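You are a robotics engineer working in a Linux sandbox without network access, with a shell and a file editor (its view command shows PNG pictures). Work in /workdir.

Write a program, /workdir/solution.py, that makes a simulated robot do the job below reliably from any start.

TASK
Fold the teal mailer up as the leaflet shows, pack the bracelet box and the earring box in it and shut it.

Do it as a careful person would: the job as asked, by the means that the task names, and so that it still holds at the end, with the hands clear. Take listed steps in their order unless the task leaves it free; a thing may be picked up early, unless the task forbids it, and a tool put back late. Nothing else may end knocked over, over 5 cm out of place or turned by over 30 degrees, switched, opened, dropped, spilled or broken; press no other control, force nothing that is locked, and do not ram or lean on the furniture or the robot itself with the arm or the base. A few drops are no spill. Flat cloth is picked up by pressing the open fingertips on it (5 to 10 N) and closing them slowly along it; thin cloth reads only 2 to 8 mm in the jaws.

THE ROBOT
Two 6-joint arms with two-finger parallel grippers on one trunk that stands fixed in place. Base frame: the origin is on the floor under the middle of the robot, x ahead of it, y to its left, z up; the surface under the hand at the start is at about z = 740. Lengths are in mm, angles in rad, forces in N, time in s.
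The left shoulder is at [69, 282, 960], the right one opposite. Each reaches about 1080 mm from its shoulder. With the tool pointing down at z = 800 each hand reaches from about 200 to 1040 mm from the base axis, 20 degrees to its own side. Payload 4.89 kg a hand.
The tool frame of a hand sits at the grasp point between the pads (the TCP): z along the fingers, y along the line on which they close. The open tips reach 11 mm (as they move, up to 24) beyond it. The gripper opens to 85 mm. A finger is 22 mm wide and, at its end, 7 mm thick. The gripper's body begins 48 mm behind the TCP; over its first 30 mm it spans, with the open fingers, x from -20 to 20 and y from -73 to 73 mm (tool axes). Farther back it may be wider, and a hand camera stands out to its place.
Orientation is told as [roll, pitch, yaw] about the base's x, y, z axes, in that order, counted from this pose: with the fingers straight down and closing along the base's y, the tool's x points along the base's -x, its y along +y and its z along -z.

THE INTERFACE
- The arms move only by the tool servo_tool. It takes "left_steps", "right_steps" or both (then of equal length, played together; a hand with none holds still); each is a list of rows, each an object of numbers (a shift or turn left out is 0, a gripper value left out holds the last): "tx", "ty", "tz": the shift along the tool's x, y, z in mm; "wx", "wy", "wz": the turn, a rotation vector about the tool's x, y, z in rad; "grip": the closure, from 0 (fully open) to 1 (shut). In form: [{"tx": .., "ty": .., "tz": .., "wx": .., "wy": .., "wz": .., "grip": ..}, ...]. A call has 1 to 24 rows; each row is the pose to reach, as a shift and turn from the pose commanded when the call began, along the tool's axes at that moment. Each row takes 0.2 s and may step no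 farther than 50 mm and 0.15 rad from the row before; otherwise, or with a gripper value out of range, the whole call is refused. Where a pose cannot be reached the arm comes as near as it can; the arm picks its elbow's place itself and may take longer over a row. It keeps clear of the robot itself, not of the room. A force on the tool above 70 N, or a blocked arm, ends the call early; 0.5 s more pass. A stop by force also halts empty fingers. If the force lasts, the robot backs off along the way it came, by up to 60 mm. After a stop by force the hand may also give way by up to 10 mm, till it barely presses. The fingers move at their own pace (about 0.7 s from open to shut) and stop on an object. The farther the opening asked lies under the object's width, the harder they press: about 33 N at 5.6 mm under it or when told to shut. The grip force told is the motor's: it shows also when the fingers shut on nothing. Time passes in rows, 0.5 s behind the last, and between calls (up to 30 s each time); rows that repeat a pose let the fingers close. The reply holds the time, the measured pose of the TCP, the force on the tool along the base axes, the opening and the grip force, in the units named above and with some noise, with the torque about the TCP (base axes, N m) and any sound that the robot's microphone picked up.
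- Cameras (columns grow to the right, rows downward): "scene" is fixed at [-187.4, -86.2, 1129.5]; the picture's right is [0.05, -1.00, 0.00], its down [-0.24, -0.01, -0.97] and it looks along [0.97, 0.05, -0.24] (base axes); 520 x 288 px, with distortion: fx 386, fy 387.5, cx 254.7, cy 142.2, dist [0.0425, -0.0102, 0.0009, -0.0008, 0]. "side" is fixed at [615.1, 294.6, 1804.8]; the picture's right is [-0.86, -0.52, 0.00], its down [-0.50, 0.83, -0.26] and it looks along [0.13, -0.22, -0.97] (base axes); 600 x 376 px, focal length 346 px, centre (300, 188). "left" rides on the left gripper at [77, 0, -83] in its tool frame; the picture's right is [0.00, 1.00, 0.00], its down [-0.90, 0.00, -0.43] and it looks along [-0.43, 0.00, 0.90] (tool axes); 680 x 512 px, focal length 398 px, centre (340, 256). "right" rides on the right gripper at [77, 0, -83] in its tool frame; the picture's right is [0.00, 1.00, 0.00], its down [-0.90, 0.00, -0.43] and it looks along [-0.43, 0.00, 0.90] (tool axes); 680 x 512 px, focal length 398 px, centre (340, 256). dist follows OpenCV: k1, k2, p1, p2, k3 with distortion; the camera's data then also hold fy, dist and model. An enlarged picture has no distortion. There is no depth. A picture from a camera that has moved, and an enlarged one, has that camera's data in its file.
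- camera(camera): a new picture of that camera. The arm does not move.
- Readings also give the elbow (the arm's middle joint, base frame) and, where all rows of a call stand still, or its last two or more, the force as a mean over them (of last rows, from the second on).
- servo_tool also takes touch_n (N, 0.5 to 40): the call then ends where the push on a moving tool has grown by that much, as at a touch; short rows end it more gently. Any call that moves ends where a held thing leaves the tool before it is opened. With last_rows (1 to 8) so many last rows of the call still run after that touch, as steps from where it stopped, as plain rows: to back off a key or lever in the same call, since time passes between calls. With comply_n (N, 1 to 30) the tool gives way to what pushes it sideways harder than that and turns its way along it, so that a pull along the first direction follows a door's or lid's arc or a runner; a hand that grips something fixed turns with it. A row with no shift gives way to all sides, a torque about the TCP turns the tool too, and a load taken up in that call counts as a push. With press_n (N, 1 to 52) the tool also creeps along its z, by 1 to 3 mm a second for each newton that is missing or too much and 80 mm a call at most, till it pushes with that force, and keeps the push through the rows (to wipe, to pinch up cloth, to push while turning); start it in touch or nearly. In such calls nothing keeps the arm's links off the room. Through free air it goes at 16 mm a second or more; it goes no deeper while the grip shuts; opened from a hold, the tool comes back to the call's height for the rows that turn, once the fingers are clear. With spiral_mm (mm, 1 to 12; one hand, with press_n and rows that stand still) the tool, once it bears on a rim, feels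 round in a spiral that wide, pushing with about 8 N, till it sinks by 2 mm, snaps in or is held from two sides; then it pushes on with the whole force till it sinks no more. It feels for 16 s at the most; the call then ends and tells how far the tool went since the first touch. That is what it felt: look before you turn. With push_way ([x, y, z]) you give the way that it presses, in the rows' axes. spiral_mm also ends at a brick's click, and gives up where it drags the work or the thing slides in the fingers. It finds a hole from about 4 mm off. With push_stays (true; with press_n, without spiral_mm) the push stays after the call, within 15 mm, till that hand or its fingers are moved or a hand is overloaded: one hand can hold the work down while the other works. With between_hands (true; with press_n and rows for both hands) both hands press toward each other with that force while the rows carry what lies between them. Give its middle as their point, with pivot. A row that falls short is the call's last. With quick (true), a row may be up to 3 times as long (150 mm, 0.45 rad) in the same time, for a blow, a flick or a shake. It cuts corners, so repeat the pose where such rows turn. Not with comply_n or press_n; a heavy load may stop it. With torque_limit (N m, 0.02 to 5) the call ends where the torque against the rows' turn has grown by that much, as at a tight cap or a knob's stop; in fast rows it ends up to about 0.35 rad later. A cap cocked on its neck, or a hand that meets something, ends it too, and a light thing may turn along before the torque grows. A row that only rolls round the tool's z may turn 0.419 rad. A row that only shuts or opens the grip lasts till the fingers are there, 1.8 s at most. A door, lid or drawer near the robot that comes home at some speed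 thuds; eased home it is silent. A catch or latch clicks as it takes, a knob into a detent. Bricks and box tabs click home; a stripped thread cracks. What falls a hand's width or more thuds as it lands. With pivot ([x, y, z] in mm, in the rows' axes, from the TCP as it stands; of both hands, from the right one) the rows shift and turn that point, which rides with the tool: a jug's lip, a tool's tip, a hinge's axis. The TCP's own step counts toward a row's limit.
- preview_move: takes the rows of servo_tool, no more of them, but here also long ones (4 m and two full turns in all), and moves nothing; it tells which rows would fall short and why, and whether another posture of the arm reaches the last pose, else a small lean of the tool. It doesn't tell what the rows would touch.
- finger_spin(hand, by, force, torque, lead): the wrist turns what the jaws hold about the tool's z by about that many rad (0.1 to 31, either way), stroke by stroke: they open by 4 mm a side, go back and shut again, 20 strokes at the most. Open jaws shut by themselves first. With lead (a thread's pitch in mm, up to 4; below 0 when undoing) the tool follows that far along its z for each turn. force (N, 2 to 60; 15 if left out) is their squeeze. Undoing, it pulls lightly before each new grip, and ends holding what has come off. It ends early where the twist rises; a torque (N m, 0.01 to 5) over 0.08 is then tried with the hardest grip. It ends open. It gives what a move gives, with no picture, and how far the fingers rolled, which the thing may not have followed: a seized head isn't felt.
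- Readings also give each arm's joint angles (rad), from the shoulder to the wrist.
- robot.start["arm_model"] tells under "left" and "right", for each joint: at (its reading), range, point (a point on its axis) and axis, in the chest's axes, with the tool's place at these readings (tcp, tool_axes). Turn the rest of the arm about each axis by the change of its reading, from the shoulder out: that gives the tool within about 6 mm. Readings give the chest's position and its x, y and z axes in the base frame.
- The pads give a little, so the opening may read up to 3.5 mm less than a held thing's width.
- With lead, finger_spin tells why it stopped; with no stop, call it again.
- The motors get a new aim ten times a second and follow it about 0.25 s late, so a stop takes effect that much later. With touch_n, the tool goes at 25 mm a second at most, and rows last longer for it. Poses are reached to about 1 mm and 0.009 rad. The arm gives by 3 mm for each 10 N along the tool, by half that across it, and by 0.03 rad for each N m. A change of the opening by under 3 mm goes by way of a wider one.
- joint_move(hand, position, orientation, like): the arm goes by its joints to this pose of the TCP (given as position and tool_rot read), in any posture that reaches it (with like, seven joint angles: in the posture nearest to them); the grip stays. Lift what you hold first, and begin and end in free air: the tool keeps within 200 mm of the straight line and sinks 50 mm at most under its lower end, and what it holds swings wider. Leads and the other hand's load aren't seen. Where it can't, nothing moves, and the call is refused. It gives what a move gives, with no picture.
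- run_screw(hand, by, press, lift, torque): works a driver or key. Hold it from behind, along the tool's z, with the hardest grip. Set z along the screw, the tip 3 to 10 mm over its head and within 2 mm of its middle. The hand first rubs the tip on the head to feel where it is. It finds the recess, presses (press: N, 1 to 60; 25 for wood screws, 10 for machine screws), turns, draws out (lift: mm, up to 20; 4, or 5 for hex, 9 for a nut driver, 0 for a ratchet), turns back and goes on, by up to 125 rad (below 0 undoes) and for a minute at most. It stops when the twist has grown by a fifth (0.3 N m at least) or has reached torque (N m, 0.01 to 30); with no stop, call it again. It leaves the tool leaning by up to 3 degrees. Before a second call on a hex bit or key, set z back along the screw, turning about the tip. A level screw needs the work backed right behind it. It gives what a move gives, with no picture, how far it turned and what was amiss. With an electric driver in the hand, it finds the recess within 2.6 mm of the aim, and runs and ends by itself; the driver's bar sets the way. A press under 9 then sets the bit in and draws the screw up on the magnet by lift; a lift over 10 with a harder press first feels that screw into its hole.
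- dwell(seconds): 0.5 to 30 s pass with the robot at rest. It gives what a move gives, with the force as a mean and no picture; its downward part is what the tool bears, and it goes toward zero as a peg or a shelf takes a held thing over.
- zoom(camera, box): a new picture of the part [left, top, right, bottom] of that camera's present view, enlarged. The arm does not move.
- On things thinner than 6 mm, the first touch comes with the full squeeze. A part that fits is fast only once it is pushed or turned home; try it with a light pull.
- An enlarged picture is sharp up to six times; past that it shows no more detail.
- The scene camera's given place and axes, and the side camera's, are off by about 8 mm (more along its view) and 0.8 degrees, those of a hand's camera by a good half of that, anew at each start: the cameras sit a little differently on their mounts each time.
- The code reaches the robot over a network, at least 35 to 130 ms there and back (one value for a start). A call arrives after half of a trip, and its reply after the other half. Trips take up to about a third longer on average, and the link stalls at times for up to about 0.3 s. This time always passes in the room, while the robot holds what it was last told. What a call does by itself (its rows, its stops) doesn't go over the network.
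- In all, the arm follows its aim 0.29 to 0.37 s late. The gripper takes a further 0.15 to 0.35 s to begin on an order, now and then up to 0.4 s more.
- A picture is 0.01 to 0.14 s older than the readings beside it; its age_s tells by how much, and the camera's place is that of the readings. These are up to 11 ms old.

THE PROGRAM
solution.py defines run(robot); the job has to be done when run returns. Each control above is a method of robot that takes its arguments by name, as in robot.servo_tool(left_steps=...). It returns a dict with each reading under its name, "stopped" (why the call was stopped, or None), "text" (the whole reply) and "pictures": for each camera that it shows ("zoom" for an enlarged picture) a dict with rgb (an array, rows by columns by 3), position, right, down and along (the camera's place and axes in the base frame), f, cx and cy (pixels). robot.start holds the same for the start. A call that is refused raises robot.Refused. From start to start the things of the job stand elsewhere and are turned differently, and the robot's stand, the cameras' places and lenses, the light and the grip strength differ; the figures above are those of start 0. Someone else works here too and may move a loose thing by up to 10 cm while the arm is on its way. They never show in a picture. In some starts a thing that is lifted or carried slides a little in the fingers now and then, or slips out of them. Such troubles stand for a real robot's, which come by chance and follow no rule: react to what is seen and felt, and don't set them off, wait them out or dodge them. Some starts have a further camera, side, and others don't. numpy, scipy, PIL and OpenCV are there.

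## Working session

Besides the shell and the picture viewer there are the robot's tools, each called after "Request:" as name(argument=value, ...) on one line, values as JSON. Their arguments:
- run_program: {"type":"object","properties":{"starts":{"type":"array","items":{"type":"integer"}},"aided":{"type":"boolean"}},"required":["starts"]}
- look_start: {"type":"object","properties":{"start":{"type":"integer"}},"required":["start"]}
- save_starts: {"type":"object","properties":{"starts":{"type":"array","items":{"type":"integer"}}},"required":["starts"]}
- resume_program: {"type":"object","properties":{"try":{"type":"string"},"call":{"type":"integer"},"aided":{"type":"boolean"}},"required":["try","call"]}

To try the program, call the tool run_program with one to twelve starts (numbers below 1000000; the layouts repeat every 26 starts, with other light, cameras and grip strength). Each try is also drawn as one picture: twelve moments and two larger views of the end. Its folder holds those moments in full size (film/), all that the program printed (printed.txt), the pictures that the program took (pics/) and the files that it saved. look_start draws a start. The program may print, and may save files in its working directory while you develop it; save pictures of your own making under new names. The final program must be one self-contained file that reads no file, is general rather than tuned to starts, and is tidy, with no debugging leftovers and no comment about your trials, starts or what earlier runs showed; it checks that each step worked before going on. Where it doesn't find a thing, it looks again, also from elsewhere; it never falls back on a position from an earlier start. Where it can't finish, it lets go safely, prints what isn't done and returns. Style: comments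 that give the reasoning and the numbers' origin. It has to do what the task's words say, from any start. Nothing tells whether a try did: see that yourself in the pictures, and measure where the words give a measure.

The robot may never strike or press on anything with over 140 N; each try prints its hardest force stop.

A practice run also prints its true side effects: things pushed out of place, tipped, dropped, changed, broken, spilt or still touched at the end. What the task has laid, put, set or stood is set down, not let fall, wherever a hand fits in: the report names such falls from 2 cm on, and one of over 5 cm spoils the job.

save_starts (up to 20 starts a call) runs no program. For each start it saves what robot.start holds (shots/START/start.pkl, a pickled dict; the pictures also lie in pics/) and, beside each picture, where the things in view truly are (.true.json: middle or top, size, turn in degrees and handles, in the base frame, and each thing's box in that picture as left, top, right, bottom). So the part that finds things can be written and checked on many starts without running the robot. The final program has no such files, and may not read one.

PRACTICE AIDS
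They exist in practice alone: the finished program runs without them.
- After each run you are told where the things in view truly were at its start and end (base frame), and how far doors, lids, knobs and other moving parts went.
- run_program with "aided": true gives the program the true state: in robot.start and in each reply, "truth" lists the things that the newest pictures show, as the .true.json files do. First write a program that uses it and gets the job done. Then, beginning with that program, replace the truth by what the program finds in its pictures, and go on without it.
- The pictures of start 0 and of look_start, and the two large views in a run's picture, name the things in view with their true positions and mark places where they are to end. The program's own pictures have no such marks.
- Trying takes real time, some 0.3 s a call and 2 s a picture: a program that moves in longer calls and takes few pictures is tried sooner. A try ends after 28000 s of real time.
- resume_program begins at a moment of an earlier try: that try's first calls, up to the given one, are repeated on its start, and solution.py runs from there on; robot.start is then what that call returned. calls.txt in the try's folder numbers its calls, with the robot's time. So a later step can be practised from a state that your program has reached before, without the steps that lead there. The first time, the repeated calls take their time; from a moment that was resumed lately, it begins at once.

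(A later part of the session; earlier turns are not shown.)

```bash
cd /workdir; cat src/e_fold.py
```

```text
# ----------------------------------------------------------------------------
# Folding. A crease keeps only about 0.58 of its bend beyond the first 12
# degrees, and some 8 degrees more when it is held for a few seconds. So a flap
# that has to stand at a right angle by itself is first bent nearly double.
# The blank weighs 0.5 N and a crease takes up to 4 N, so one hand always holds
# the card down while the other bends it.
# ----------------------------------------------------------------------------
CREASE_N = 4
HOLD_N, FIRM_N, EDGE_N = 35, 45, 16     # card slides on the desk at a third of the hold
OUTWARD = {'left': -180, 'right': 0}        # camera bearings that face away from the box
CLEAR = 95                  # fingertips at this height pass over the walls
VANTAGE = {hand: spot((125 * s, -65, 180), (14 * s, -14), 45 * s - 90) for hand, s in SIDE.items()}


def on_back(panel, point, angles, lean=(0, 0), camera=-90):
    """The spot that touches the outside of a panel at a point of the flat blank."""
    T = fold(angles)[panel]
    return touching(apply(T, (*point, 0)), -T[:3, 2], lean, camera)


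def astride(side, x, z, lean, opening):
    """A spot over a side wall; (x, z) is the pad's corner of the fingertip that is farther in."""
    middle = np.array([side * (x + opening / 2 * cos(lean)), 0, z - opening / 2 * sin(lean)])
    return spot(middle, (side * lean, 0), -90, opening)


class Worker:
    """Moves the hands in the mailer's frame."""

    def __init__(self, hands, eyes):
        self.hands, self.eyes = hands, eyes

    def go(self, hand, *path, **options):
        return self.hands.go(self.eyes.mailer, {hand: path}, **options)

    def loaded(self, hand, s, push):
        return self.hands.loaded(self.eyes.mailer, hand, s, push)

    def here(self, hand):
        return self.hands.spot(hand, self.eyes.mailer)

    def felt(self, hand):
        return self.eyes.mailer[:3, :3].T @ self.hands.force(hand)

    def over(self, hand, goal, height=CLEAR):
        """A path up to a height, across, and down to the goal."""
        here = self.here(hand)
        return [at_height(here, max(height, here[2])), at_height(goal, max(height, goal[2])), goal]

    def look(self):
        """From above the front corners, the cameras see the foot of two walls each."""
        for _ in range(4):
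            paths = {h: self.over(h, VANTAGE[h], max(CLEAR, self.here(h)[2])) for h in HANDS}
            self.hands.go(self.eyes.mailer, paths, rest=1)
            off = self.eyes.look()
            if off < 30:
                return
            if np.isinf(off):
                self.eyes.find_again()
        raise Failed('the mailer was not recognised from close by')

    def press(self, hand, point, lean=None, camera=None, height=CLEAR, brace=None, top=CARD):
        """Pins the card to the desk. With brace, it does so firmly, and leans that way (N)
        against a push that is to come."""
        lean = (22 * SIDE[hand], 0) if lean is None else lean
        camera = OUTWARD[hand] if camera is None else camera
        down = touching(np.r_[point, top - 1], Z, lean, camera)
        push = -HOLD_N * Z if brace is None else np.r_[brace, -FIRM_N]
        self.go(hand, *self.over(hand, moved(down, 6 * Z), height),
                (down, 6), (self.loaded(hand, down, 0.7 * push * Z), 7))
        self.bear(hand, push)

    def bear(self, hand, push):
        """Corrects the aim of a hand that is in touch, until it pushes with this force."""
        for _ in range(3):
            missing = push + self.felt(hand)
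            if np.linalg.norm(missing) < 4:
                return
            self.go(hand, self.loaded(hand, self.here(hand), 0.9 * missing), rest=1)

    def hold(self, hand, point, **how):
        """Pins the card, and makes sure that it was not moved since the last look."""
        for _ in range(3):
            self.press(hand, point, **how)
            if self.eyes.look([OTHER[hand]]) < 6:
                return
            self.look()
        raise Failed('the mailer would not lie still')

    def hold_wall(self, hand, squarely=False):
        """Pins a side wall by its outer edge, out of the lid's way, or squarely on its top,
        which keeps the box from tipping."""
        s = SIDE[hand]
        x, top, inward = (85, RIM, 4) if squarely else (102, RIM - 4.5, 2)
        self.hold(hand, (s * x, -16), top=top, brace=(-s * inward, 0))


class Folder(Worker):
    def until_folded(self, creases, step, *arguments):
        for _ in range(3):
            felt_right = step(*arguments) is not False
            self.look()
            if all([self.eyes.stands(crease) for crease in creases]) and felt_right:
                return
        raise Failed(f'the {" and ".join(creases) or "tuck flap"} would not stay folded')

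    def fold_up(self):
        """The steps in the leaflet's order."""
        self.look()
        self.until_folded(['front wall'], self.front_wall)
        self.until_folded(['back wall'], self.back_wall)
        for hand in HANDS:
            self.until_folded([f'{hand} front ear', f'{hand} back ear'], self.ears, hand)
        for hand in HANDS:
            self.until_folded([f'{hand} outer wall'], self.side, hand)

    def shut_lid(self):
        for hand in HANDS:
            self.until_folded([f'{hand} lid wing'], self.wing, hand)
        self.until_folded([], self.tuck, 'right')
        self.until_folded(['lid'], self.shut, 'right')

    def lift_edge(self, hand, crease, outward, length, camera):
        """Lifts a flap that lies flat: the side of the fingertips is pushed against its
        cut edge, toward the crease, and takes it up by friction. Let go at 42 degrees, it
        stays at about 20. The result is a path on which a finger then raises it to 65."""
        def edge(a, force):
            along = outward * cos(a) + Z * sin(a)
            p = crease + length * along + (MID * sin(a) + PAD_WIDE / 2) * outward
            lift = CREASE_N * (Z * cos(a) - outward * sin(a)) * (a > 0)
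            return self.loaded(hand, spot(p, camera=camera), lift - force * along)

        beside = moved(edge(0, 0), 4 * outward)
        for _ in range(4):
            self.go(hand, (beside, SLOW))
            # The hand may stand 2 mm higher than it was told, and the edge is only 3 high.
            down = -max(0, self.hands.tip(hand, self.eyes.mailer)[2] - 0.3) * Z
            self.go(hand, *[moved(edge(0, force), down) for force in (0, 0.8 * EDGE_N)], pace=4, rest=1)
            for _ in range(4):
                missing = EDGE_N - self.felt(hand) @ outward
                if missing < 3:
                    break
                self.go(hand, self.loaded(hand, self.here(hand), -missing * outward), rest=1)
            off = (self.here(hand) - edge(0, EDGE_N))[:3]
            self.go(hand, *[moved(edge(a, EDGE_N), off) for a in steps(0, 42, 6)], pace=EASY)
            lifted = self.felt(hand) @ outward > CREASE_N / 2
            self.go(hand, at_height(beside, 0.6 * length), pace=EASY)
            if lifted:
                return [crease + outward * length * r + z * Z
                        for r, z in ((1.05, 3), (0.93, 3), (0.76, 26), (0.42, 40))]
        raise Failed('a flap would not come up from the desk')

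    def crush(self, hand, push, way):
        """Bends a long wall on from where its ears meet the side panels, and lets it set."""
        for force in (14, 22, 28, 34, 38):
            self.go(hand, (self.loaded(hand, self.here(hand), force * unit(way) + self.felt(hand)), 5), rest=1)
            if self.hands.tip(hand, self.eyes.mailer)[2] < push(152)[2]:
                break
        self.go(hand, self.here(hand), rest=14)

    def front_wall(self):
        x = 35
        ready = spot((x, FRONT_Y - 17, 10))
        self.hold('left', (-40, 32), brace=(0, -EDGE_N / 2))
        self.go('right', *self.over('right', ready, 30))
        rise = self.lift_edge('right', np.array([x, -HALF_Y, 0]), -Y, 62.5, -90)
        self.go('right', *[spot(p - PAD_WIDE / 2 * Y) for p in rise], pace=12)

        def push(a):
            lean = np.interp(a, (80, 135), (0, 12))
            return on_back('front wall', (x, -HALF_Y - 48), {'front wall': a}, (lean, -lean))

        self.go('right', *[push(a) for a in steps(75, 140, 13)], pace=EASY)
        self.crush('right', push, (0, 0.3, -1))
        self.go('right', *[push(a) for a in steps(160, 70, 15)], pace=EASY)
        self.eyes.expect({'front wall': 86, 'left front ear': -18, 'right front ear': -18})

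    def back_wall(self):
        x = 25
        ready = spot((x, END_Y + 17, 10))
        self.hold('left', (-35, 200), lean=(-22, -25), camera=-150, brace=(0, EDGE_N / 2), height=120)
        self.go('right', spot((130, 60, 140)), spot((90, 300, 60)), ready)
        rise = self.lift_edge('right', np.array([x, TUCK_Y, 0]), Y, END_Y - TUCK_Y, -90)
        around = [spot(p - 35 * Y, camera=0, opening=70) for p in rise]
        self.go('right', at_height(around[0], 50), *[(s, 12) for s in around])
        self.go('right', (spot((x, TUCK_Y, 28), camera=0), 6), rest=1)
        self.press('left', (-150, 0))

        def carry(a):
            r = TUCK_Y - HALF_Y
            return spot((x, HALF_Y + r * cos(a), 28 + r * sin(a)), camera=0)

        def push(a):
            return on_back('back wall', (-30, HALF_Y + 48), {'back wall': a}, (-25, 10), -180)

        self.go('right', *[carry(a) for a in steps(0, 138, 7)])
        self.go('left', *self.over('left', moved(push(136), 10 * Z), 125), (push(140), SLOW))
        self.crush('left', push, (0, -0.25, -1))
        self.press('left', (-150, 0), height=125)
        self.go('right', *[carry(a) for a in steps(138, 86, 9)])
        self.go('right', 40, moved(carry(86), 50 * Z, opening=40))
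        self.eyes.expect({'back wall': 88, 'left back ear': -18, 'right back ear': -18, 'lid': -6, 'tuck flap': 0})

    def ears(self, hand):
        s, wall = SIDE[hand], 86
        self.hold(OTHER[hand], (-30 * s, -8))
        for end, e in (('front', -1), ('back', 1)):
            def push(a):
                angles = {f'{end} wall': wall, f'{hand} {end} ear': a}
                lean = (s * 45, e * np.interp(a, (-30, 60, 170), (14, 4, -14)))
                return on_back(f'{hand} {end} ear', (s * (EAR_X + 42), e * (HALF_Y + 15)),
                               angles, lean)

            start = moved(push(-32), (0, e * 24, 0))
            self.go(hand, *self.over(hand, moved(start, (s * 55, 0, 0)), 30), start)
            self.go(hand, *[push(a) for a in steps(-32, 163, 14)], pace=EASY, rest=9)
            self.go(hand, *[push(a) for a in steps(163, 70, 24)], moved(push(70), (s * 60, 0, 0)))
            self.eyes.expect({f'{hand} {end} ear': 86})

    def square_walls(self, hand):
        """Folding the ears has pushed the long walls out by some 7 degrees, and friction in
        the creases keeps them there. Pushed in again, they stay nearly upright."""
        s = SIDE[hand]
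        front = [spot((s * 60, y, 50), (s * 20, 0), OUTWARD[hand]) for y in (-105, -HALF_Y - 4, -90)]
        ear = [touching(np.array([s * 96, y, z]), Z, (0, -28), OUTWARD[hand])
               for y, z in ((50, 76), (51, 60), (34, 56.5), (30, 80))]
        self.go(hand, *self.over(hand, front[0]), (front[1], SLOW), (front[2], EASY), at_height(front[2], CLEAR),
                ear[0], *[(p, 5) for p in ear[1:]])
        self.eyes.expect({'front wall': 86, 'back wall': 88})

    def side(self, hand):
        s, other = SIDE[hand], OTHER[hand]
        sprung, other_locked = (self.eyes.angles.get(f'{h} outer wall', 0) > 25 for h in (hand, other))
        if sprung and not other_locked:
            self.hold(hand, (5 * s, -8), lean=(12 * s, 0), height=120)
            self.square_walls(other)
            self.look()
        self.hold(other, (-30 * s, -8), brace=(s * EDGE_N / 2, 0))
        if not (sprung or other_locked):
            self.square_walls(hand)
        if sprung:
            self.go(hand, *self.over(hand, astride(s, 135, 90, 50, 32)))
            start = (112, 64, 50, 32), (97, 73, 50, 32), (81, 78, 50, 32), (81, 68, 45, 32), (73, 58, 25, 32)
        else:
            self.side_up(hand)
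            self.bear(other, -HOLD_N * Z)
            start = (104, 85, 30, 0), (92, 84, 25, 0), (92, 84, 25, 32), (80, 76, 20, 32), (72, 62, 15, 32)
        return self.roll_over(hand, start)

    def side_up(self, hand):
        s = SIDE[hand]
        ready = spot((s * (EDGE_X + 17), 0, 10), camera=OUTWARD[hand])
        self.go(hand, *self.over(hand, ready, 30))
        rise = self.lift_edge(hand, s * (INNER_X - 2) * X, s * X, EDGE_X - INNER_X + 2, OUTWARD[hand])
        self.go(hand, *[spot(p + PAD_WIDE / 2 * s * X, camera=OUTWARD[hand]) for p in rise], pace=12)

        def push(a, r):
            return touching(np.array([s * (HALF_X + MID + r * cos(a)), 0, r * sin(a)]),
                            unit((s, 0, -1)), (s * 45, 0))

        self.go(hand, (at_height(ready, 40), EASY), moved(push(6, 150), 15 * Z), push(6, 140))
        self.go(hand, *[push(a, r) for a, r in ((7.5, 104), (25, 107), (45, 111), (65, 114), (90, 116), (42, 112), (40, 83), (55, 84), (70, 86), (86, 87))],
                pace=EASY)

    def roll_over(self, hand, start):
        s, inner = SIDE[hand], HALF_X + MID - 8
        self.hands.heard = ''
        self.go(hand, *[astride(s, *p) for p in (*start, (70, 48, 8, 32), (69, 31, 0, 32), (69, 16, 0, 32))],
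                astride(s, inner - 13, 16, 0, 32), pace=SLOW)
        self.go(hand, 6, rest=2)
        before = self.hands.tip(hand, self.eyes.mailer)[2]
        for force in (12, 20, 28, 36, 44, 50, 50):
            self.go(hand, (self.loaded(hand, self.here(hand), self.felt(hand) - force * Z), 4), rest=1)
            if self.hands.heard.count('click') >= 2 or self.hands.tip(hand, self.eyes.mailer)[2] < before - 7:
                break
        here = self.loaded(hand, self.here(hand), self.felt(hand))
        self.go(hand, here, 24, at_height(moved(here, opening=24), CLEAR))
        clicked = 'click' in self.hands.heard
        self.eyes.expect({f'{hand} {panel}': angle if clicked else 50
                          for panel, angle in (('outer wall', 90), ('wall top', 82), ('inner wall', 98))})

    def wing(self, hand):
        s = SIDE[hand]

        def push(a, lid):
            lean = (s * 55, np.interp(a, (0, 60, 170), (5, 0, -16)))
            return on_back(f'{hand} lid wing', (s * (WING_X + 38), LID_Y + 48),
                           {'back wall': 86, 'lid': lid, f'{hand} lid wing': a}, lean)

        self.hold_wall(OTHER[hand], squarely=True)
        start = push(0, -20)
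        self.go(hand, spot((s * 190, 0, 110), (s * 40, 0)), moved(start, (s * 55, 0, 0)), start)
        self.go(hand, *[push(a, 9 * cos(a)) for a in steps(-12, 170, 14)], push(174, -13), pace=EASY, rest=12)
        self.go(hand, *[push(a, 0) for a in steps(174, 60, 23)], moved(push(60, 0), (s * 50, 0, 0)))
        self.eyes.expect({f'{hand} lid wing': 98})

    def tuck(self, hand):
        x, camera = 25 * SIDE[hand], OUTWARD[hand]

        def pinch(lid, tuck, opening=0, d=30):
            T = fold({'back wall': 86, 'lid': lid, 'tuck flap': tuck})['tuck flap']
            return spot(apply(T, (x, TUCK_Y + d, MID)), (0, 4 - lid - tuck), camera, opening)

        self.hold_wall(OTHER[hand])
        self.go(hand, *self.over(hand, pinch(-3, 7, 70), 265))
        self.go(hand, pinch(-3, 7, 70, 43), pinch(-3, 7), rest=3)
        self.go(hand, *[pinch(-42 * k, 7 + 93 * k) for k in steps(0, 1, 0.1)], rest=8)
        held = self.hands.width(hand) > CARD / 2
        self.go(hand, *[pinch(-42 + 25 * k, 100 - 45 * k) for k in steps(0, 1, 0.2)])
        self.go(hand, 30, pinch(-17, 55, 30, 90), spot((5 * x, -40, 250), camera=camera, opening=30))
        self.eyes.expect({'lid': -15, 'tuck flap': 55} if held else {})
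        return bool(held)

    def shut(self, hand):
        x, opening = 5 * SIDE[hand], 50

        def guide(lid, tuck, lean, d=36):
            """The front finger's pad corner lies on the tuck, d from its crease."""
            T = fold({'back wall': 86, 'lid': lid, 'tuck flap': tuck})['tuck flap']
            R = tool_axes((0, -lean), 0)
            p = apply(T, (x, TUCK_Y + d, 0))
            back = np.array([0, cos(lean), sin(lean)])
            p = p - T[:3, 2] * max(0, PAD_THICK * -back @ T[:3, 2])
            return spot(p + opening / 2 * back, (0, -lean), OUTWARD[hand], opening)

        self.hold_wall(OTHER[hand])
        start = guide(-30, 60, 0)
        self.go(hand, *self.over(hand, start, 270))
        for p in ((-10, 72, 0), (10, 80, 0), (30, 88, 5), (45, 100, 15), (58, 110, 22), (68, 108, 26), (77, 104, 30)):
            self.go(hand, guide(*p), pace=EASY)

        def press(lid, lean, opening, d=70):
            """The back finger's pad corner lies on the lid, d from its crease."""
            p = apply(fold({'back wall': 86, 'lid': lid})['lid'], (x, LID_Y + d, 0))
            return spot(p - opening / 2 * np.array([0, cos(lean), sin(lean)]), (0, -lean), OUTWARD[hand], opening)

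        for p in ((80, 14, 62), (88, 3, 62), (98, -10, 62, 80)):
            self.go(hand, press(*p), pace=SLOW)
        self.go(hand, self.here(hand), rest=15)
        self.go(hand, moved(self.here(hand), 60 * Z))
        self.eyes.expect({'lid': 90, 'tuck flap': 90, 'left lid wing': 92, 'right lid wing': 92})
```

```bash
cd /workdir; cat src/g_pack.py; cat dev/t1.py
```

```text
# ----------------------------------------------------------------------------
# Packing, with the hand on the tray's side. The two boxes do not fit end to end
# between the lid's wings, so the long one lies at the back and the small one
# before it.
# ----------------------------------------------------------------------------
ITEMS = {'bracelet box': (55.0, 21.0), 'earring box': (25.0, 25.0)}     # half lengths
ITEM_TALL = 19.0
PLACES = {'bracelet box': flat_pose(-5, -3, 180, CARD), 'earring box': flat_pose(-14, -19, -90, CARD)}


def item_colour(name, rgb):
    """Where a map has the item's colour."""
    green, blue, bright = tints(rgb)
    if name == 'earring box':
        return (green < -0.35) & (0.2 * green < blue) & (blue < -0.7 * green) & (bright > 30)
    # Cream differs too little from wood for a fixed rule, so it is held against the wood.
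    dullest, brown = rgb.min(-1), (green + blue < -0.3) & (bright > 45)
    if not brown.any():
        return brown
    return ((dullest > 1.15 * np.percentile(dullest[brown], 60))
            & (green + blue > np.median((green + blue)[brown]) + 0.15) & (green < 0.15) & (blue < 0.1))


def find_item(view, name, near, reach, ground):
    """The pose of an item within reach of a point, or None. ground gives its height at a point.
    Glare may whiten the glossy tops, so colour only tells where to look for the outline."""
    a, b = ITEMS[name]
    yaws = np.arange(0, 90 if a == b else 180, 1.5)

    def grown(by):
        return [rectangle(-a - by, a + by, -b - by, b + by)]

    def seen(point, half, cell, height):
        line = np.arange(-half, half + 1, cell)
        grid = np.stack(np.meshgrid(line + point[0], line + point[1], [ground(point) + height],
                                    indexing='ij'), -1)[:, :, 0]
        return grid, view.at(view.pixels(grid))

    def edges(rgb):
        """From 0 to 1; a step of a tenth in brightness counts half."""
        level = np.log(cv2.GaussianBlur(rgb, (0, 0), 0.8) + 30)
        slope = np.sqrt(np.square(np.gradient(level, axis=(0, 1))).sum(0).mean(-1))
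        return slope / (slope + 0.03)

    grid, rgb = seen(near, reach + a + 20, 3, ITEM_TALL)
    coloured = item_colour(name, rgb)
    rough, _ = search(grid, [(2.0 * coloured, grown(0)), (-1.0 * coloured, grown(15))], yaws[::4])
    for point in (rough[:3, 3], near):
        foot = edges(seen(point, a + 40, 1, 0)[1])
        grid, rgb = seen(point, a + 40, 1, ITEM_TALL)
        top, coloured = edges(rgb), item_colour(name, rgb)
        both = top + 0.4 * foot
        both -= cv2.GaussianBlur(both, (0, 0), 4)
        item, _ = search(grid, [(both, grown(0.5)), (0.05 * coloured - both, grown(-1.5))], yaws)
        within = drawn(grown(-1.5), item, grid)
        outline = drawn(grown(0.5), item, grid) > within
        edged, filled = (top[outline] > 0.4).mean(), coloured[within > 0].mean()
        if edged > 0.85 and (filled > 0.15 or np.linalg.norm((item[:3, 3] - near)[:2]) < 6):
            return flat_pose(*item[:2, 3], yaw_of(item), ground(item[:3, 3]))
    return None


def grip(name, lean=0, across=0, skew=0, back=0):
    """A spot round an item, in its frame. For more reach the wrist may lean along the item
    and a little across it, and the hand may stand askew and toward the item's near end."""
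    opening = min(FULL_OPEN, 2 * ITEMS[name][1] + 20 + 0.7 * abs(skew))
    height = 4.5 + PAD_WIDE / 2 * abs(sin(lean)) + (opening / 2 - 4) * abs(sin(across))
    return carried(flat_pose(-back, 0, skew), spot((0, 0, height), (-lean, across), 0, opening))


GRIPS = sorted(((lean, across, skew, back) for lean in (0, 10, -10, 20, -20, 30, 40, 48, 55)
                for across in (0, 5, -5, 10, -10) for skew in (0, 10, -10, 20, -20) for back in (0, 12, 30, 46)),
               key=lambda g: np.abs(g) @ (1, 3, 1.5, 0.6))
SQUEEZE = 7                 # 5.6 mm under a thing's width gives the full grip force
LIFT = 28                   # a carried item just clears the other one
GATE = np.array([-235.0, -25, 0])           # from here, an empty hand gets past the standing lid
PEEK = spot((-70, -40, 170), camera=-150, opening=FULL_OPEN)    # the camera sees the whole floor


def corners(name, item):
    a, b = ITEMS[name]
    return apply(item, rectangle(-a, a, -b, b))


def way_in(name):
    """An item's (pose, pace) from the desk into the mailer. The desk's edge may be near, so the
    way hugs the lid, and it stays low for as long as it can: what slips out stays on the desk."""
    place = PLACES[name]
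    swivel = wrap(yaw_of(place) - 180)
    return [(flat_pose(x, y, 180 + part * swivel, z), 30) for x, y, z, part in (
        (-205, 100, LIFT, 0), (-188, 25, LIFT, 0.4), (-170, -5, RIM + 6, 0.6), (-150, -10, RIM + 12, 0.7),
        (-20, -10, RIM + 12, 1))] + [(shifted(place, RIM * Z), EASY), (shifted(place, 22 * Z), 14)]


def is_packed(name, item):
    """Whether an item, told in the mailer's frame, is out of the way of what comes next: the
    wings come down 79 mm from the middle, and the tuck and the pushing fingers at the front."""
    x, y, _ = corners(name, item).T
    return np.abs(x).max() < 77 and y.max() < HALF_Y and y.min() > (-55 if name == 'earring box' else -30)


class Packer(Worker):
    HAND = 'left'

    def __init__(self, hands, eyes, site):
        super().__init__(hands, eyes)
        self.site, self.arm = site, hands.arms[self.HAND]

    def local(self, item):
        return inverse(self.eyes.mailer) @ item

    def off_mailer(self, points):
        """How far points lie outside the mailer's walls."""
        return (np.abs(apply(inverse(self.eyes.mailer), points)[..., :2]) - (HALF_X, HALF_Y)).max(-1)

    def ground(self, point):
        on_tray = (np.abs(apply(inverse(self.site.tray), point)[:2]) < (TRAY_X + 10, TRAY_Y + 10)).all()
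        return DESK + (CARD if self.off_mailer(point) < 0 else TRAY_FLOOR if on_tray else 0)

    def margin(self, *spots):
        """How well spots are within reach, and clear of the leaflet, the desk and the lid."""
        T = self.eyes.mailer @ np.array([tool_pose(s) for s in spots])
        balls = self.arm.balls(T)
        p = apply(inverse(self.eyes.mailer), balls)
        off_lid = np.linalg.norm(p - p.clip((-140, 60, 0), (140, 75, 240)), axis=-1) - Arm.RADII
        return min(self.arm.margin(T).min(), self.site.off_leaflet(balls).min(), off_lid.min(),
                   (p[..., 2] - Arm.RADII)[:, 2:].min())

    def travel(self, goal, height):
        """Takes the empty hand to a spot; between the mailer and the desk it goes by the gate."""
        here, path = self.here(self.HAND), []
        if max(here[1], goal[1]) > 30 > min(here[1], goal[1]) and max(here[0], goal[0]) > GATE[0]:
            path = [spot((min(s[0], GATE[0]), s[1] if s[1] > 30 else GATE[1], height), s[3:5], s[5], goal[6])
                    for s in (here, goal)]
        self.go(self.HAND, *[s for s in path if self.margin(s) > 0], goal, rest=1)

    def look_at(self, point):
        """A picture of a place on the desk, or None if the hand cannot get over it."""
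        if self.off_mailer(point) < 40:
            self.travel(PEEK, 170)
            self.eyes.look([self.HAND])
            return self.eyes.views[0]
        out = (point - self.arm.base) * (1, 1, 0)
        lean = np.clip((np.linalg.norm(out) - 850) / 8, 0, 30)      # upright, the arm reaches 900
        ray = flat_pose(*point[:2], np.degrees(np.arctan2(out[1], out[0])), DESK)
        post = carried(self.local(ray), spot((-30 - 4.5 * lean, 0, 170), (-lean, 0), 180, FULL_OPEN))
        if post[1] < 200:
            post[0] = min(post[0], GATE[0] + 15)
        if self.margin(post) < 0:
            return None
        self.travel(post, 170)
        return self.eyes.view(self.HAND)

    def find(self, name, near):
        """Looks for an item that lies flat round a point, then all the way from the tray to the mailer."""
        tray, (mailer, gate) = self.site.tray[:3, 3], apply(self.eyes.mailer, [0 * X, (-180, 20, 0)])
        others = [mailer, gate, (gate + tray) / 2, tray, tray + (-60, 130, 0)]
        for point in [near] + sorted(others, key=lambda p: np.linalg.norm(p - near)):
            view = self.look_at(point)
            item = view and find_item(view, name, point, 200, self.ground)
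            if item is not None and not self.site.behind_leaflet(item[:3, 3]):
                return item
        return None

    def choose_grip(self, name, item, ways=GRIPS):
        """The plainest grip that the arm can take: the item's pose turned to suit it, and the grip."""
        a, b = ITEMS[name]
        turns = [item @ flat_pose(0, 0, yaw) for yaw in range(0, 360, 90 if a == b else 180)]
        turns.sort(key=lambda T: abs(wrap(yaw_of(self.local(T)) - 200)))
        off = self.off_mailer(item[:3, 3])
        for needed in (15, 5):
            for way in ways if off > 100 else ways[:1]:
                for turned in turns if way[3] < a - 8 else ():
                    s = grip(name, *way)
                    # At the height of the walls, the fingers stand out 22 mm beyond their opening.
                    knuckles = self.off_mailer(apply(turned, np.outer((-1, 1), Y) * (s[6] / 2 + 22)))
                    s = carried(self.local(turned), s)
                    if ((knuckles.max() < 12 if off < 0 else knuckles.min() > 25)
                            and self.margin(s, moved(s, LIFT * Z)) > needed):
                        return turned, way
        return None, None

    def pick(self, name, item):
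        """Grips an item. The result is its pose and the grip, or None if that did not work."""
        hand = self.HAND
        for _ in range(3):
            item, way = self.choose_grip(name, item)
            if way is None:
                return None
            s = carried(self.local(item), grip(name, *way))
            above = moved(s, 35 * Z - 40 * tool_pose(s)[:3, 2])
            self.travel(above, 130)
            seen = find_item(self.eyes.view(hand), name, item[:3, 3], 110, self.ground)
            if seen is None:
                return None
            period = 90 if name == 'earring box' else 180
            off = inverse(item) @ seen
            item = item @ flat_pose(*off[:2, 3], wrap(yaw_of(off), period), off[2, 3])
            if np.linalg.norm(off[:2, 3]) < 8 and abs(wrap(yaw_of(off), period)) < 8:
                break
        s = carried(self.local(item), grip(name, *way))
        self.go(hand, moved(s, 22 * Z), rest=1)
        find_item(self.eyes.view(hand), name, item[:3, 3], 30, self.ground)
        self.go(hand, (s, 6), rest=1)
        # The tips reach farther as they close, so the hand is set for the item's width.
        width = 2 * ITEMS[name][1]
        self.go(hand, moved(s, opening=width - SQUEEZE), rest=3)
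        if abs(self.hands.width(hand) - width) < 5:
            return item @ flat_pose(-way[3], 0, way[2]) @ flat_pose(way[3], 0, 0), way
        self.go(hand, s[6], above)
        return None

    def stage(self, name, item, way):
        """The nearest free place on the desk where an item can be gripped from straight above."""
        places = np.mgrid[-400:401:25, -400:401:25, :1].reshape(3, -1).T + (*item[:2, 3], DESK)
        room = np.minimum(self.site.room(places), self.site.inside(places))
        places = places[(room > ITEMS[name][0] + 30)
                        & (apply(inverse(self.eyes.mailer), places)[:, 0] < GATE[0] + 20)]
        for place in sorted(places, key=lambda p: np.linalg.norm(p - item[:3, 3])):
            for swivel in (0, 25, -25):
                T = flat_pose(*place[:2], yaw_of(item) + swivel, DESK)
                held = [carried(self.local(blend(item, T, k)), grip(name, *way[:2], 0, way[3])) for k in (0.5, 1)]
                if self.margin(*held) > 15 and self.choose_grip(name, shifted(T, 20 * X), GRIPS[:1])[1]:
                    return self.local(T)
        raise Failed(f'there is no free place to change the grip on the {name}')

    def bring(self, name, item, way):
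        """Takes a held item into the mailer, or nearer if the hand leans. The hand stops where
        the item slips out. The result is where the hand has opened."""
        hand, start = self.HAND, self.local(item)
        if any(way[:2]):
            goal = self.stage(name, item, way)
            path = [(shifted(goal, (LIFT + TRAY_FLOOR) * Z), 25)]
        else:
            goal = PLACES[name]
            path = [(shifted(goal, LIFT * Z), SLOW)] if self.off_mailer(item[:3, 3]) < 0 else way_in(name)
        held = carried(inverse(start), self.here(hand))
        path = [(shifted(start, LIFT * Z), SLOW), *path, (shifted(goal, -0.5 * Z), 6)]
        self.go(hand, *[(carried(T, held), pace) for T, pace in path], carrying=True, rest=1)
        opened = moved(self.here(hand), opening=held[6] + 16)
        self.go(hand, opened[6], (at_height(opened, max(opened[2], CLEAR)), EASY))
        return apply(self.eyes.mailer, opened[:3])

    def find_lump(self, name):
        """Where the item's colour is, however it lies, in or beside the mailer: the middle of
        the space that shows this colour from the most sides."""
        space = np.moveaxis(np.mgrid[-270:100:5, -120:140:5, 5:80:5], 0, -1).reshape(-1, 15, 3)
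        votes = 0
        for x, y, camera in ((-10, -40, -100), (-50, -20, -170), (-110, -50, -100), (-160, -10, -170)):
            self.travel(spot((x, y, 170), camera=camera, opening=FULL_OPEN), 170)
            view = self.eyes.view(self.HAND)
            coloured = ndimage.binary_opening(item_colour(name, view.rgb), iterations=3)
            votes += view.at(view.pixels(apply(self.eyes.mailer, space)), np.float32(coloured))
        for needed in (3.5, 2.5, 1.5):
            if (votes > needed).sum() > 200:            # half of the smaller item's volume
                return np.median(space[votes > needed], axis=0)
        raise Failed(f'the {name} was not found where a hand can grip it')

    def lay_flat(self, lump):
        """An item that leans on a side wall is gripped along that wall and pressed down in the
        open, where it swivels flat between the pads."""
        hand, (x, y, z) = self.HAND, lump
        y, way = (y, [(-185, y), (-215, 50)]) if x < -HALF_X else (-5, [(-10, -5)])
        self.go(hand, spot((x, y, CLEAR + 20), camera=180, opening=FULL_OPEN), rest=1)
        self.hands.feel_down(hand, max(z, ITEM_TALL))
        self.go(hand, ITEM_TALL - SQUEEZE)
        if self.hands.width(hand) > ITEM_TALL - 4:
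            held = moved(self.here(hand), 6 * Z)
            self.go(hand, held, *[np.r_[point, held[2:]] for point in way], pace=SLOW, carrying=True)
            self.hands.feel_down(hand, CARD + 2, 15)
        self.go(hand, min(self.hands.width(hand) + 12, FULL_OPEN))

    def drag(self, lump, way):
        """A fingertip on an item's top draws it along, and tips it over if it stands on edge."""
        hand, (x, y, _) = self.HAND, lump
        # The fingertip leads with its edge; lying flat, it would hold the item upright.
        self.go(hand, spot((x, y, CLEAR + 20), 10 * unit(way)[:2], -90 if x < -HALF_X else 180), rest=1)
        if self.hands.feel_down(hand, ITEM_TALL - 5):
            pressing = self.loaded(hand, self.here(hand), -6 * Z)
            self.go(hand, pressing, moved(pressing, way), pace=SLOW)

    def free(self, name, item, attempt):
        """Brings a fallen item into the open, and tells where it now is. How it lies is hard
        to see unless it lies flat, so the remedies take turns."""
        flat = item is not None and attempt < 2
        lump = self.local(item)[:3, 3] if flat else self.find_lump(name)
        way = (-50, 15, 0) if lump[0] < -HALF_X else 30 * unit((PLACES[name][:3, 3] + 0.1 - lump) * (1, 1, 0))
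        if flat or attempt % 3:
            self.drag(lump, turn(Z, -60 * (attempt % 3 == 2)) @ way)
        else:
            self.lay_flat(lump)
        self.go(self.HAND, (at_height(self.here(self.HAND), CLEAR + 20), EASY))
        return apply(self.eyes.mailer, self.here(self.HAND)[:3])

    def put(self, name, near):
        """Brings an item to its place in the mailer, wherever it lies or falls on the way."""
        remedies = 0
        for _ in range(14):
            self.bear(OTHER[self.HAND], -FIRM_N * Z)
            item = self.find(name, near)
            if item is not None and is_packed(name, self.local(item)):
                return self.local(item)
            picked = item is not None and self.pick(name, item)
            if picked:
                near, remedies = self.bring(name, *picked), 0
            elif item is None or self.off_mailer(item[:3, 3]) < 100:
                near = self.free(name, item, remedies)
                remedies += 1
        raise Failed(f'the {name} could not be put in the mailer')

    def push_back(self, x):
        """The open gripper is too wide to set the bracelet box down by the wall, so it is slid there."""
        def behind(y, z):
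            return spot((min(x, -10), y, z), opening=56)

        self.go(self.HAND, *self.over(self.HAND, behind(-44, 30)), (behind(-44, 9), SLOW), (behind(2, 9), 6), rest=1)
        self.go(self.HAND, (behind(-10, 9), SLOW), behind(-10, CLEAR))

    def stow_bracelet(self):
        item = self.put('bracelet box', self.site.tray[:3, 3])
        for _ in range(3):
            self.push_back(item[0, 3])
            item = self.put('bracelet box', apply(self.eyes.mailer, (item[0, 3], 34, 0)))
            if corners('bracelet box', item)[:, 1].min() > 8:
                return
        raise Failed('the bracelet box would not slide to the back')

    def pack(self):
        self.hold_wall(OTHER[self.HAND], squarely=True)
        self.stow_bracelet()
        self.put('earring box', self.site.tray[:3, 3])
        self.look()
MOCK=dict(start=int(os.environ.get('S',16)));K0=0;K1=99;STATE=None
def run(robot,k0=K0,k1=K1,mark=lambda k:0):
    import base64,zlib
    spy=Spy(robot);H=Hands(spy);E=Eyes(spy,H);spy.eyes=E;f=Folder(H,E);resync(H);S=Site.__new__(Site)
    if k0: E.mailer,E.angles,E.errors,S.__dict__=pickle.loads(zlib.decompress(base64.b64decode(STATE or robot.state)))
    def mk(k):
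        d={n:getattr(S,n) for n in('inward','edge','leaflet','tray')};d['free']=np.int16(S.free.clip(-50,150)).astype('f4')
        st=base64.b64encode(zlib.compress(pickle.dumps((E.mailer,E.angles,E.errors,d))));open(f'state{k}.txt','wb').write(st)
        if ismock(robot): robot.state=st
        mark(k)
    def s0():
        S.__dict__=E.survey().__dict__;log('site',S.inward,S.edge,S.tray[:2,3],S.leaflet[:2,3]);Placer(H,E,S).place();f.look()
    U=lambda *a:lambda:f.until_folded(*a);P=Packer(H,E,S)
    stages([s0,U(['front wall'],f.front_wall),U(['back wall'],f.back_wall)]+[U([f'{h} front ear',f'{h} back ear'],f.ears,h) for h in HANDS]+[U([f'{h} outer wall'],f.side,h) for h in HANDS]
        +[lambda:(P.hold_wall('right',True),P.stow_bracelet()),lambda:0,lambda:(P.put('earring box',S.tray[:3,3]),P.look())]+[U([f'{h} lid wing'],f.wing,h) for h in HANDS]+[U([],f.tuck,'right'),U(['lid'],f.shut,'right')],k0,k1,mk)
```

```bash
cd /workdir; grep -n "stage" runs/031_start11/log.txt; awk '/stage 7/{f=1} f' runs/031_start11/log.txt | head -70 | cut -c1-200; cat dev/src.py; cat dev/devkit.py | head -120
```

```text
1:--- stage 0
21:--- stage 1
39:--- stage 2
66:--- stage 3
79:--- stage 4
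91:--- stage 5
114:--- stage 6
134:--- stage 7
--- stage 7
[141] hold 292.5s/639 R(86.1,-15.4,68.7)F(-1,-3,33) | teal(626,-205,743,-89,1) Rt=95 Ri=86 
[142] bear 293.6s/642 R(85.0,-15.0,68.7)F(1,1,43) | teal(626,-205,741,-89,0) 
[143] bear 294.7s/646 R(84.6,-15.1,68.7)F(1,-0,46) | 
   look 0.88 moved 0.9 err(0.6,-0.4,1.0) LBe=84/90 Rt=82/95 Ri=98/86
[145] travel 298.8s/659 L(-207.4,258.9,169.8)w85.0 r47N | 
   item brac err(0.0,1.0,0.0)
[147] travel 307.2s/682 L(-156.9,364.8,74.8)w76.5 r47N | 
   item brac err(0.0,1.0,0.0)
[149] pick 309.0s/689 L(-137.0,391.5,37.7)w76.5 r47N | 
   item brac err(0.0,1.0,0.0)
[151] pick 311.2s/697 L(-137.6,391.1,16.7)w76.5 r46N | 
[152] pick 312.7s/701 L(-137.8,391.2,17.1)w35.0 r47N | brac(1046,-104,753,-61,0) earr(973,-22,753,-156,0) 
[153] pick 314.6s/706 L(-156.5,365.1,74.4)w75.9 r47N | 
[154] travel 320.6s/722 L(-207.6,258.2,168.8)w84.8 r45N | 
   item brac err(0.0,0.0,1.0)
[156] travel 328.2s/746 L(-157.9,371.9,77.3)w75.8 r47N | 
   item brac err(0.0,1.0,1.0)
[158] pick 330.1s/754 L(-139.4,398.7,42.5)w75.8 r46N | 
   item brac err(0.0,1.0,1.0)
[160] pick 332.5s/762 L(-139.8,398.4,19.7)w75.8F(1,0,0) r46N | 
[161] pick 334.0s/766 L(-139.9,397.9,19.9)w35.0 r47N | brac(1049,-102,753,-64,0) 
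[162] pick 335.9s/772 L(-157.2,370.9,76.9)w76.1 r46N | 
[163] travel 341.2s/786 L(-207.5,257.5,169.3)w85.0 r47N | 
   item brac err(0.0,1.0,-0.5)
[165] travel 344.3s/795 L(-207.5,257.5,169.3)w85.0 r46N | 
   item brac err(0.0,1.0,-0.5)
[167] travel 347.4s/807 L(-207.5,257.5,169.3)w85.0 r47N | 
   item brac err(0.0,1.0,-0.5)
[169] travel 350.6s/820 L(-207.5,257.5,169.3)w85.0 r46N | 
   item brac err(0.0,1.0,-0.5)
[171] travel 353.9s/832 L(-207.5,257.5,169.3)w85.0 r46N | 
   item brac err(0.0,1.0,-0.5)
[173] travel 357.2s/843 L(-207.5,257.5,169.2)w85.0 r47N | 
   item brac err(0.0,1.0,-0.5)
[175] travel 360.9s/855 L(-207.5,257.5,169.2)w85.0 r46N | 
   item brac err(0.0,1.0,-0.5)
[177] travel 364.5s/868 L(-207.5,257.5,169.2)w85.0 r45N | 
   item brac err(0.0,1.0,-0.5)
[179] travel 368.0s/880 L(-207.5,257.5,169.2)w85.0 r47N | 
   item brac err(0.0,1.0,-0.5)
[181] travel 371.7s/893 L(-207.5,257.5,169.2)w85.0 r47N | 
   item brac err(0.0,1.0,-0.5)
[183] travel 375.4s/906 L(-207.5,257.5,169.2)w85.0 r46N | 
   item brac err(0.0,1.0,-0.5)
[185] travel 379.1s/918 L(-207.5,257.5,169.2)w85.0 r46N | 
   item brac err(0.0,1.0,-0.5)
EXC Failed('the bracelet box could not be put in the mailer') ['<lambda>:1797', 'stow_bracelet:1664', 'put:1653']
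import glob,sys,pickle,json,time
for _f in sorted(glob.glob('/workdir/src/[a-z]_*.py')): exec(compile(open(_f).read(),_f,'exec'))
np.set_printoptions(precision=1,suppress=True,linewidth=220)
def truth(s):
    T={}
    for f in glob.glob(f'/workdir/shots/{s%26}/pics/*.true.json'):
        for t in json.load(open(f))['things']: T[t['name']]=t
    return T
def start(s): return pickle.load(open(f'/workdir/shots/{s}/start.pkl','rb'))
def pic(f): return dict(json.load(open(f[:-4]+'.json')),rgb=cv2.imread(f)[...,::-1])
def grid(ims,cols,out='/workdir/dev/a.png'):
    ims=[np.uint8(np.clip(i,0,255))[...,::-1] for i in ims]
    while len(ims)%cols: ims.append(ims[0]*0)
    cv2.imwrite(out,np.vstack([np.hstack(ims[i:i+cols]) for i in range(0,len(ims),cols)]))
def views(d,first=1):
    return [View(pic(f),f.split('_')[-1][:-4]) for f in sorted(glob.glob(d+'/pics/*t.png')) if int(f.split('/')[-1][:3])>=first]
CEN={'front wall':(0,-93),'back wall':(0,93),'lid':(0,184.3),'tuck flap':(0,272)}
for _h,_s in SIDE.items(): CEN.update({f'{_h} {n}':(_s*x,y) for n,(x,y) in {'outer wall':(129.7,0),'wall top':(164.6,0),'inner wall':(198.7,0),'front ear':(122.2,-92),'back ear':(122.2,92),'lid wing':(110.3,185.5)}.items()})
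def trueM(s):
    T=truth(s);t=T['teal mailer'];A=[(0,0,0),(0,4,0)];B=[t['centre'][:2],T['teal mailer inside']['top'][:2]]
    for n,c in CEN.items():
        if 'teal mailer '+n in T: A.append((*c,0));B.append(T['teal mailer '+n]['centre'][:2])
    r=least_squares(lambda p:(apply(flat_pose(*p),A)[:,:2]-B).ravel(),[*B[0],t['yaw']],loss='soft_l1');return flat_pose(*r.x,DESK)
def survey(d):
    V=views(d)[:6];M0,q=search_blank(V);er={h:np.zeros(8) for h in HANDS}
    M,a,q2=fit_outline(V,M0,{},(30,20,10,5,3,3),er);return V,M,er,q2
def looks(d):
    P=[(f,json.load(open(f[:-4]+'.json'))) for f in sorted(glob.glob(d+'/pics/*t.png'))];i=0
    for l in open(d+'/looks.txt'):
        L=json.loads(l);V=[]
        for h,p in zip(L['hands'],L['pos']):
            while np.abs(np.array(P[i][1]['position'])-p).max()>.11 or h not in P[i][0]: i+=1
            V.append(View(pic(P[i][0]),h,np.array(L['errors'][h])));V[-1].file=P[i][0];i+=1
        L['M']=np.array(L['M']);yield L,V


# ---- development only ----
import pickle, os, builtins, time, traceback
_T0=time.time()
np.set_printoptions(precision=1,suppress=True,linewidth=220)
_LOG=open('log.txt','w')
def log(*a): _LOG.write(' '.join(map(str,a))+'\n');_LOG.flush()
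SH={'front wall':'F','back wall':'B','lid':'lid','tuck flap':'tuck','left front ear':'LFe','right front ear':'RFe','left back ear':'LBe','right back ear':'RBe','left outer wall':'Lo','left wall top':'Lt','left inner wall':'Li','right outer wall':'Ro','right wall top':'Rt','right inner wall':'Ri','left lid wing':'Lw','right lid wing':'Rw'}
def iv(v,n=0): return '('+','.join(f'{x:.{n}f}' for x in v)+')'
def ismock(r): return type(r).__module__=='mock'
class Spy:
    """Wraps the robot: logs each call with what changed in the true state."""
    def __init__(s,robot):
        SPY[:]=[s];s.r=robot;s.start=robot.start;s.Refused=robot.Refused;s.true={};s.shown={};s.note(robot.start);s.M=np.eye(4)
    def note(s,r):
        o=''
        for t in r.get('truth',[]):
            n=t['name'];s.true[n]=t
            if n[12:] in SH:
                if abs(t['now']-s.shown.get(n,0))>1.5: s.shown[n]=t['now'];o+=f" {SH[n[12:]]}={t['now']:.0f}"
            elif n in('teal mailer','bracelet box','earring box'):
                v=np.r_[t['centre'],t['yaw'],t['tilt']]
                if np.abs(v-s.shown.get(n,0)).max()>1.2: s.shown[n]=v;o+=f" {n[:4]}{iv(v)}"
        return o
    def trueM(s):
        t=s.true['teal mailer'];return flat_pose(*t['centre'][:2],t['yaw'],DESK)
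    def angle(s,n): return s.true['teal mailer '+n]['now']
    def __getattr__(s,name):
        def f(**k):
            import inspect
            r=getattr(s.r,name)(**k)
            st=[x for x in inspect.stack(0)[1:] if x.function not in('call','go','both','press','f')]
            o=f"[{s.r._n-(not ismock(s.r))}] {st[0].function}"+(f" {r['time']:.1f}s"+('' if ismock(s.r) else f"/{time.time()-_T0:.0f}") if 'time' in r else ' '+name+' '+k.get('camera',''))
            ch=s.note(r);M=s.trueM() if 'teal mailer' in s.true else s.eyes.mailer if hasattr(s.__dict__.get('eyes'),'mailer') and s.eyes.mailer is not None else np.eye(4)
            for h in HANDS:
                if h+'_steps' in k:
                    R=Rotation.from_euler('xyz',r[h+'_tool_rot']).as_matrix()@np.diag([-1.,1,-1]);w=r[h+'_grip_width']
                    o+=f" {h[0].upper()}{iv(apply(inverse(M)@pose(R,r[h+'_position']),Z*finger_length(w)),1)}"+(f"w{w:.1f}" if w>.6 else '')
                    F=M[:3,:3].T@r.get(h+'_mean force',r[h+'_ft_force'])
                    if np.abs(F).max()>1.3: o+='F'+iv(F)
                elif h+'_ft_force' in r and np.linalg.norm(r[h+'_ft_force'])>3 and not ismock(s.r): o+=f" {h[0]}{np.linalg.norm(r[h+'_ft_force']):.0f}N"
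            extra=[l[:230] for l in r['text'].split('\n') if l and ('short by' in l or 'reach' in l or not l.startswith(('time','left','right','chest','stops so'))) and name not in('camera','zoom')]
            if name!='camera' or ch: log(o+' |'+ch,r.get('mock',''),*extra)
            return r
        return f
class TrueEyes:
    def __init__(s,spy): s.spy=spy;s.look()
    def look(s,*a,**k): s.mailer=s.spy.trueM()
def stages(L,k0,k1,mark,before=lambda:0):
    try:
        for k,s in enumerate(L):
            if k0<=k<=k1: log('--- stage',k);before();s();mark(k+1)
    except Exception as e: log('EXC',repr(e),[f'{x.name}:{x.lineno}' for x in traceback.extract_tb(e.__traceback__)][1:])
def resync(H):
    for h in HANDS:
        F=H.force(h);T=H.measured(h)
        if H.opening[h]<1: H.opening[h]=0
        if np.linalg.norm(F)>3: H.told[h]=shifted(T,-H.arms[h].give(T)@F);H.guessed.add(h)
        if ismock(H.robot.r): H.told[h]=H.robot.r.cmd[h].copy();H.guessed.discard(h)
_look=Eyes.look
def look(s,hands=HANDS):
    exp=dict(s.angles);M0=s.mailer;r=_look(s,hands);spy=s.robot;o=''
    T={n:spy.angle(n) for n in s.angles if 'teal mailer '+n in spy.true}
    if 'teal mailer' in spy.true:
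        D=inverse(spy.trueM())@s.mailer;o=f'err{iv([*D[:2,3],yaw_of(D)],1)} '+' '.join(f"{SH[n]}={a:.0f}/{T[n]:.0f}" for n,a in s.angles.items() if n in T and abs(a-T[n])>4)
    else: o=iv([*s.mailer[:2,3],yaw_of(s.mailer)],1)+' '+' '.join(f"{SH[n]}={a:.0f}" for n,a in s.angles.items() if abs(a-spy.shown.get(n,0))>2.5);spy.shown.update(s.angles)
    log(f'   look {s.fits:.2f} moved {r:.1f}',o)
    import json
    open('looks.txt','a').write(json.dumps(dict(n=spy.r._n,hands=list(hands),pos=[v.nominal[:3,3].tolist() for v in s.views],M0=M0.tolist(),M=s.mailer.tolist(),exp=exp,got=s.angles,true=T,trueM=spy.trueM().tolist() if 'teal mailer' in spy.true else None,errors={h:e.tolist() for h,e in s.errors.items()}))+'\n')
    return r
Eyes.look=look
_stands=Eyes.stands
def stands(s,c):
    a=s.angles[c];r=_stands(s,c)
    if a!=s.angles[c] or not r: log(f'   scan {c} {a:.0f}>{s.angles[c]:.0f}')
    return r
Eyes.stands=stands
_find_item=find_item;SPY=[]
def find_item(view,name,near,reach,ground):
    r=_find_item(view,name,near,reach,ground);t=SPY[0].true.get(name)
    log('   item',name[:4],None if r is None else 'err'+iv([*(r[:2,3]-t['centre'][:2]),wrap(yaw_of(r)-t['yaw'],90)],1) if t else iv([*r[:3,3],yaw_of(r)]))
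    import json
    open('items.txt','a').write(json.dumps(dict(pos=view.nominal[:3,3].tolist(),err=SPY[0].eyes.errors['left'].tolist(),name=name,near=list(near),reach=reach,true=t,got=None if r is None else r.tolist()))+'\n')
    return r
```

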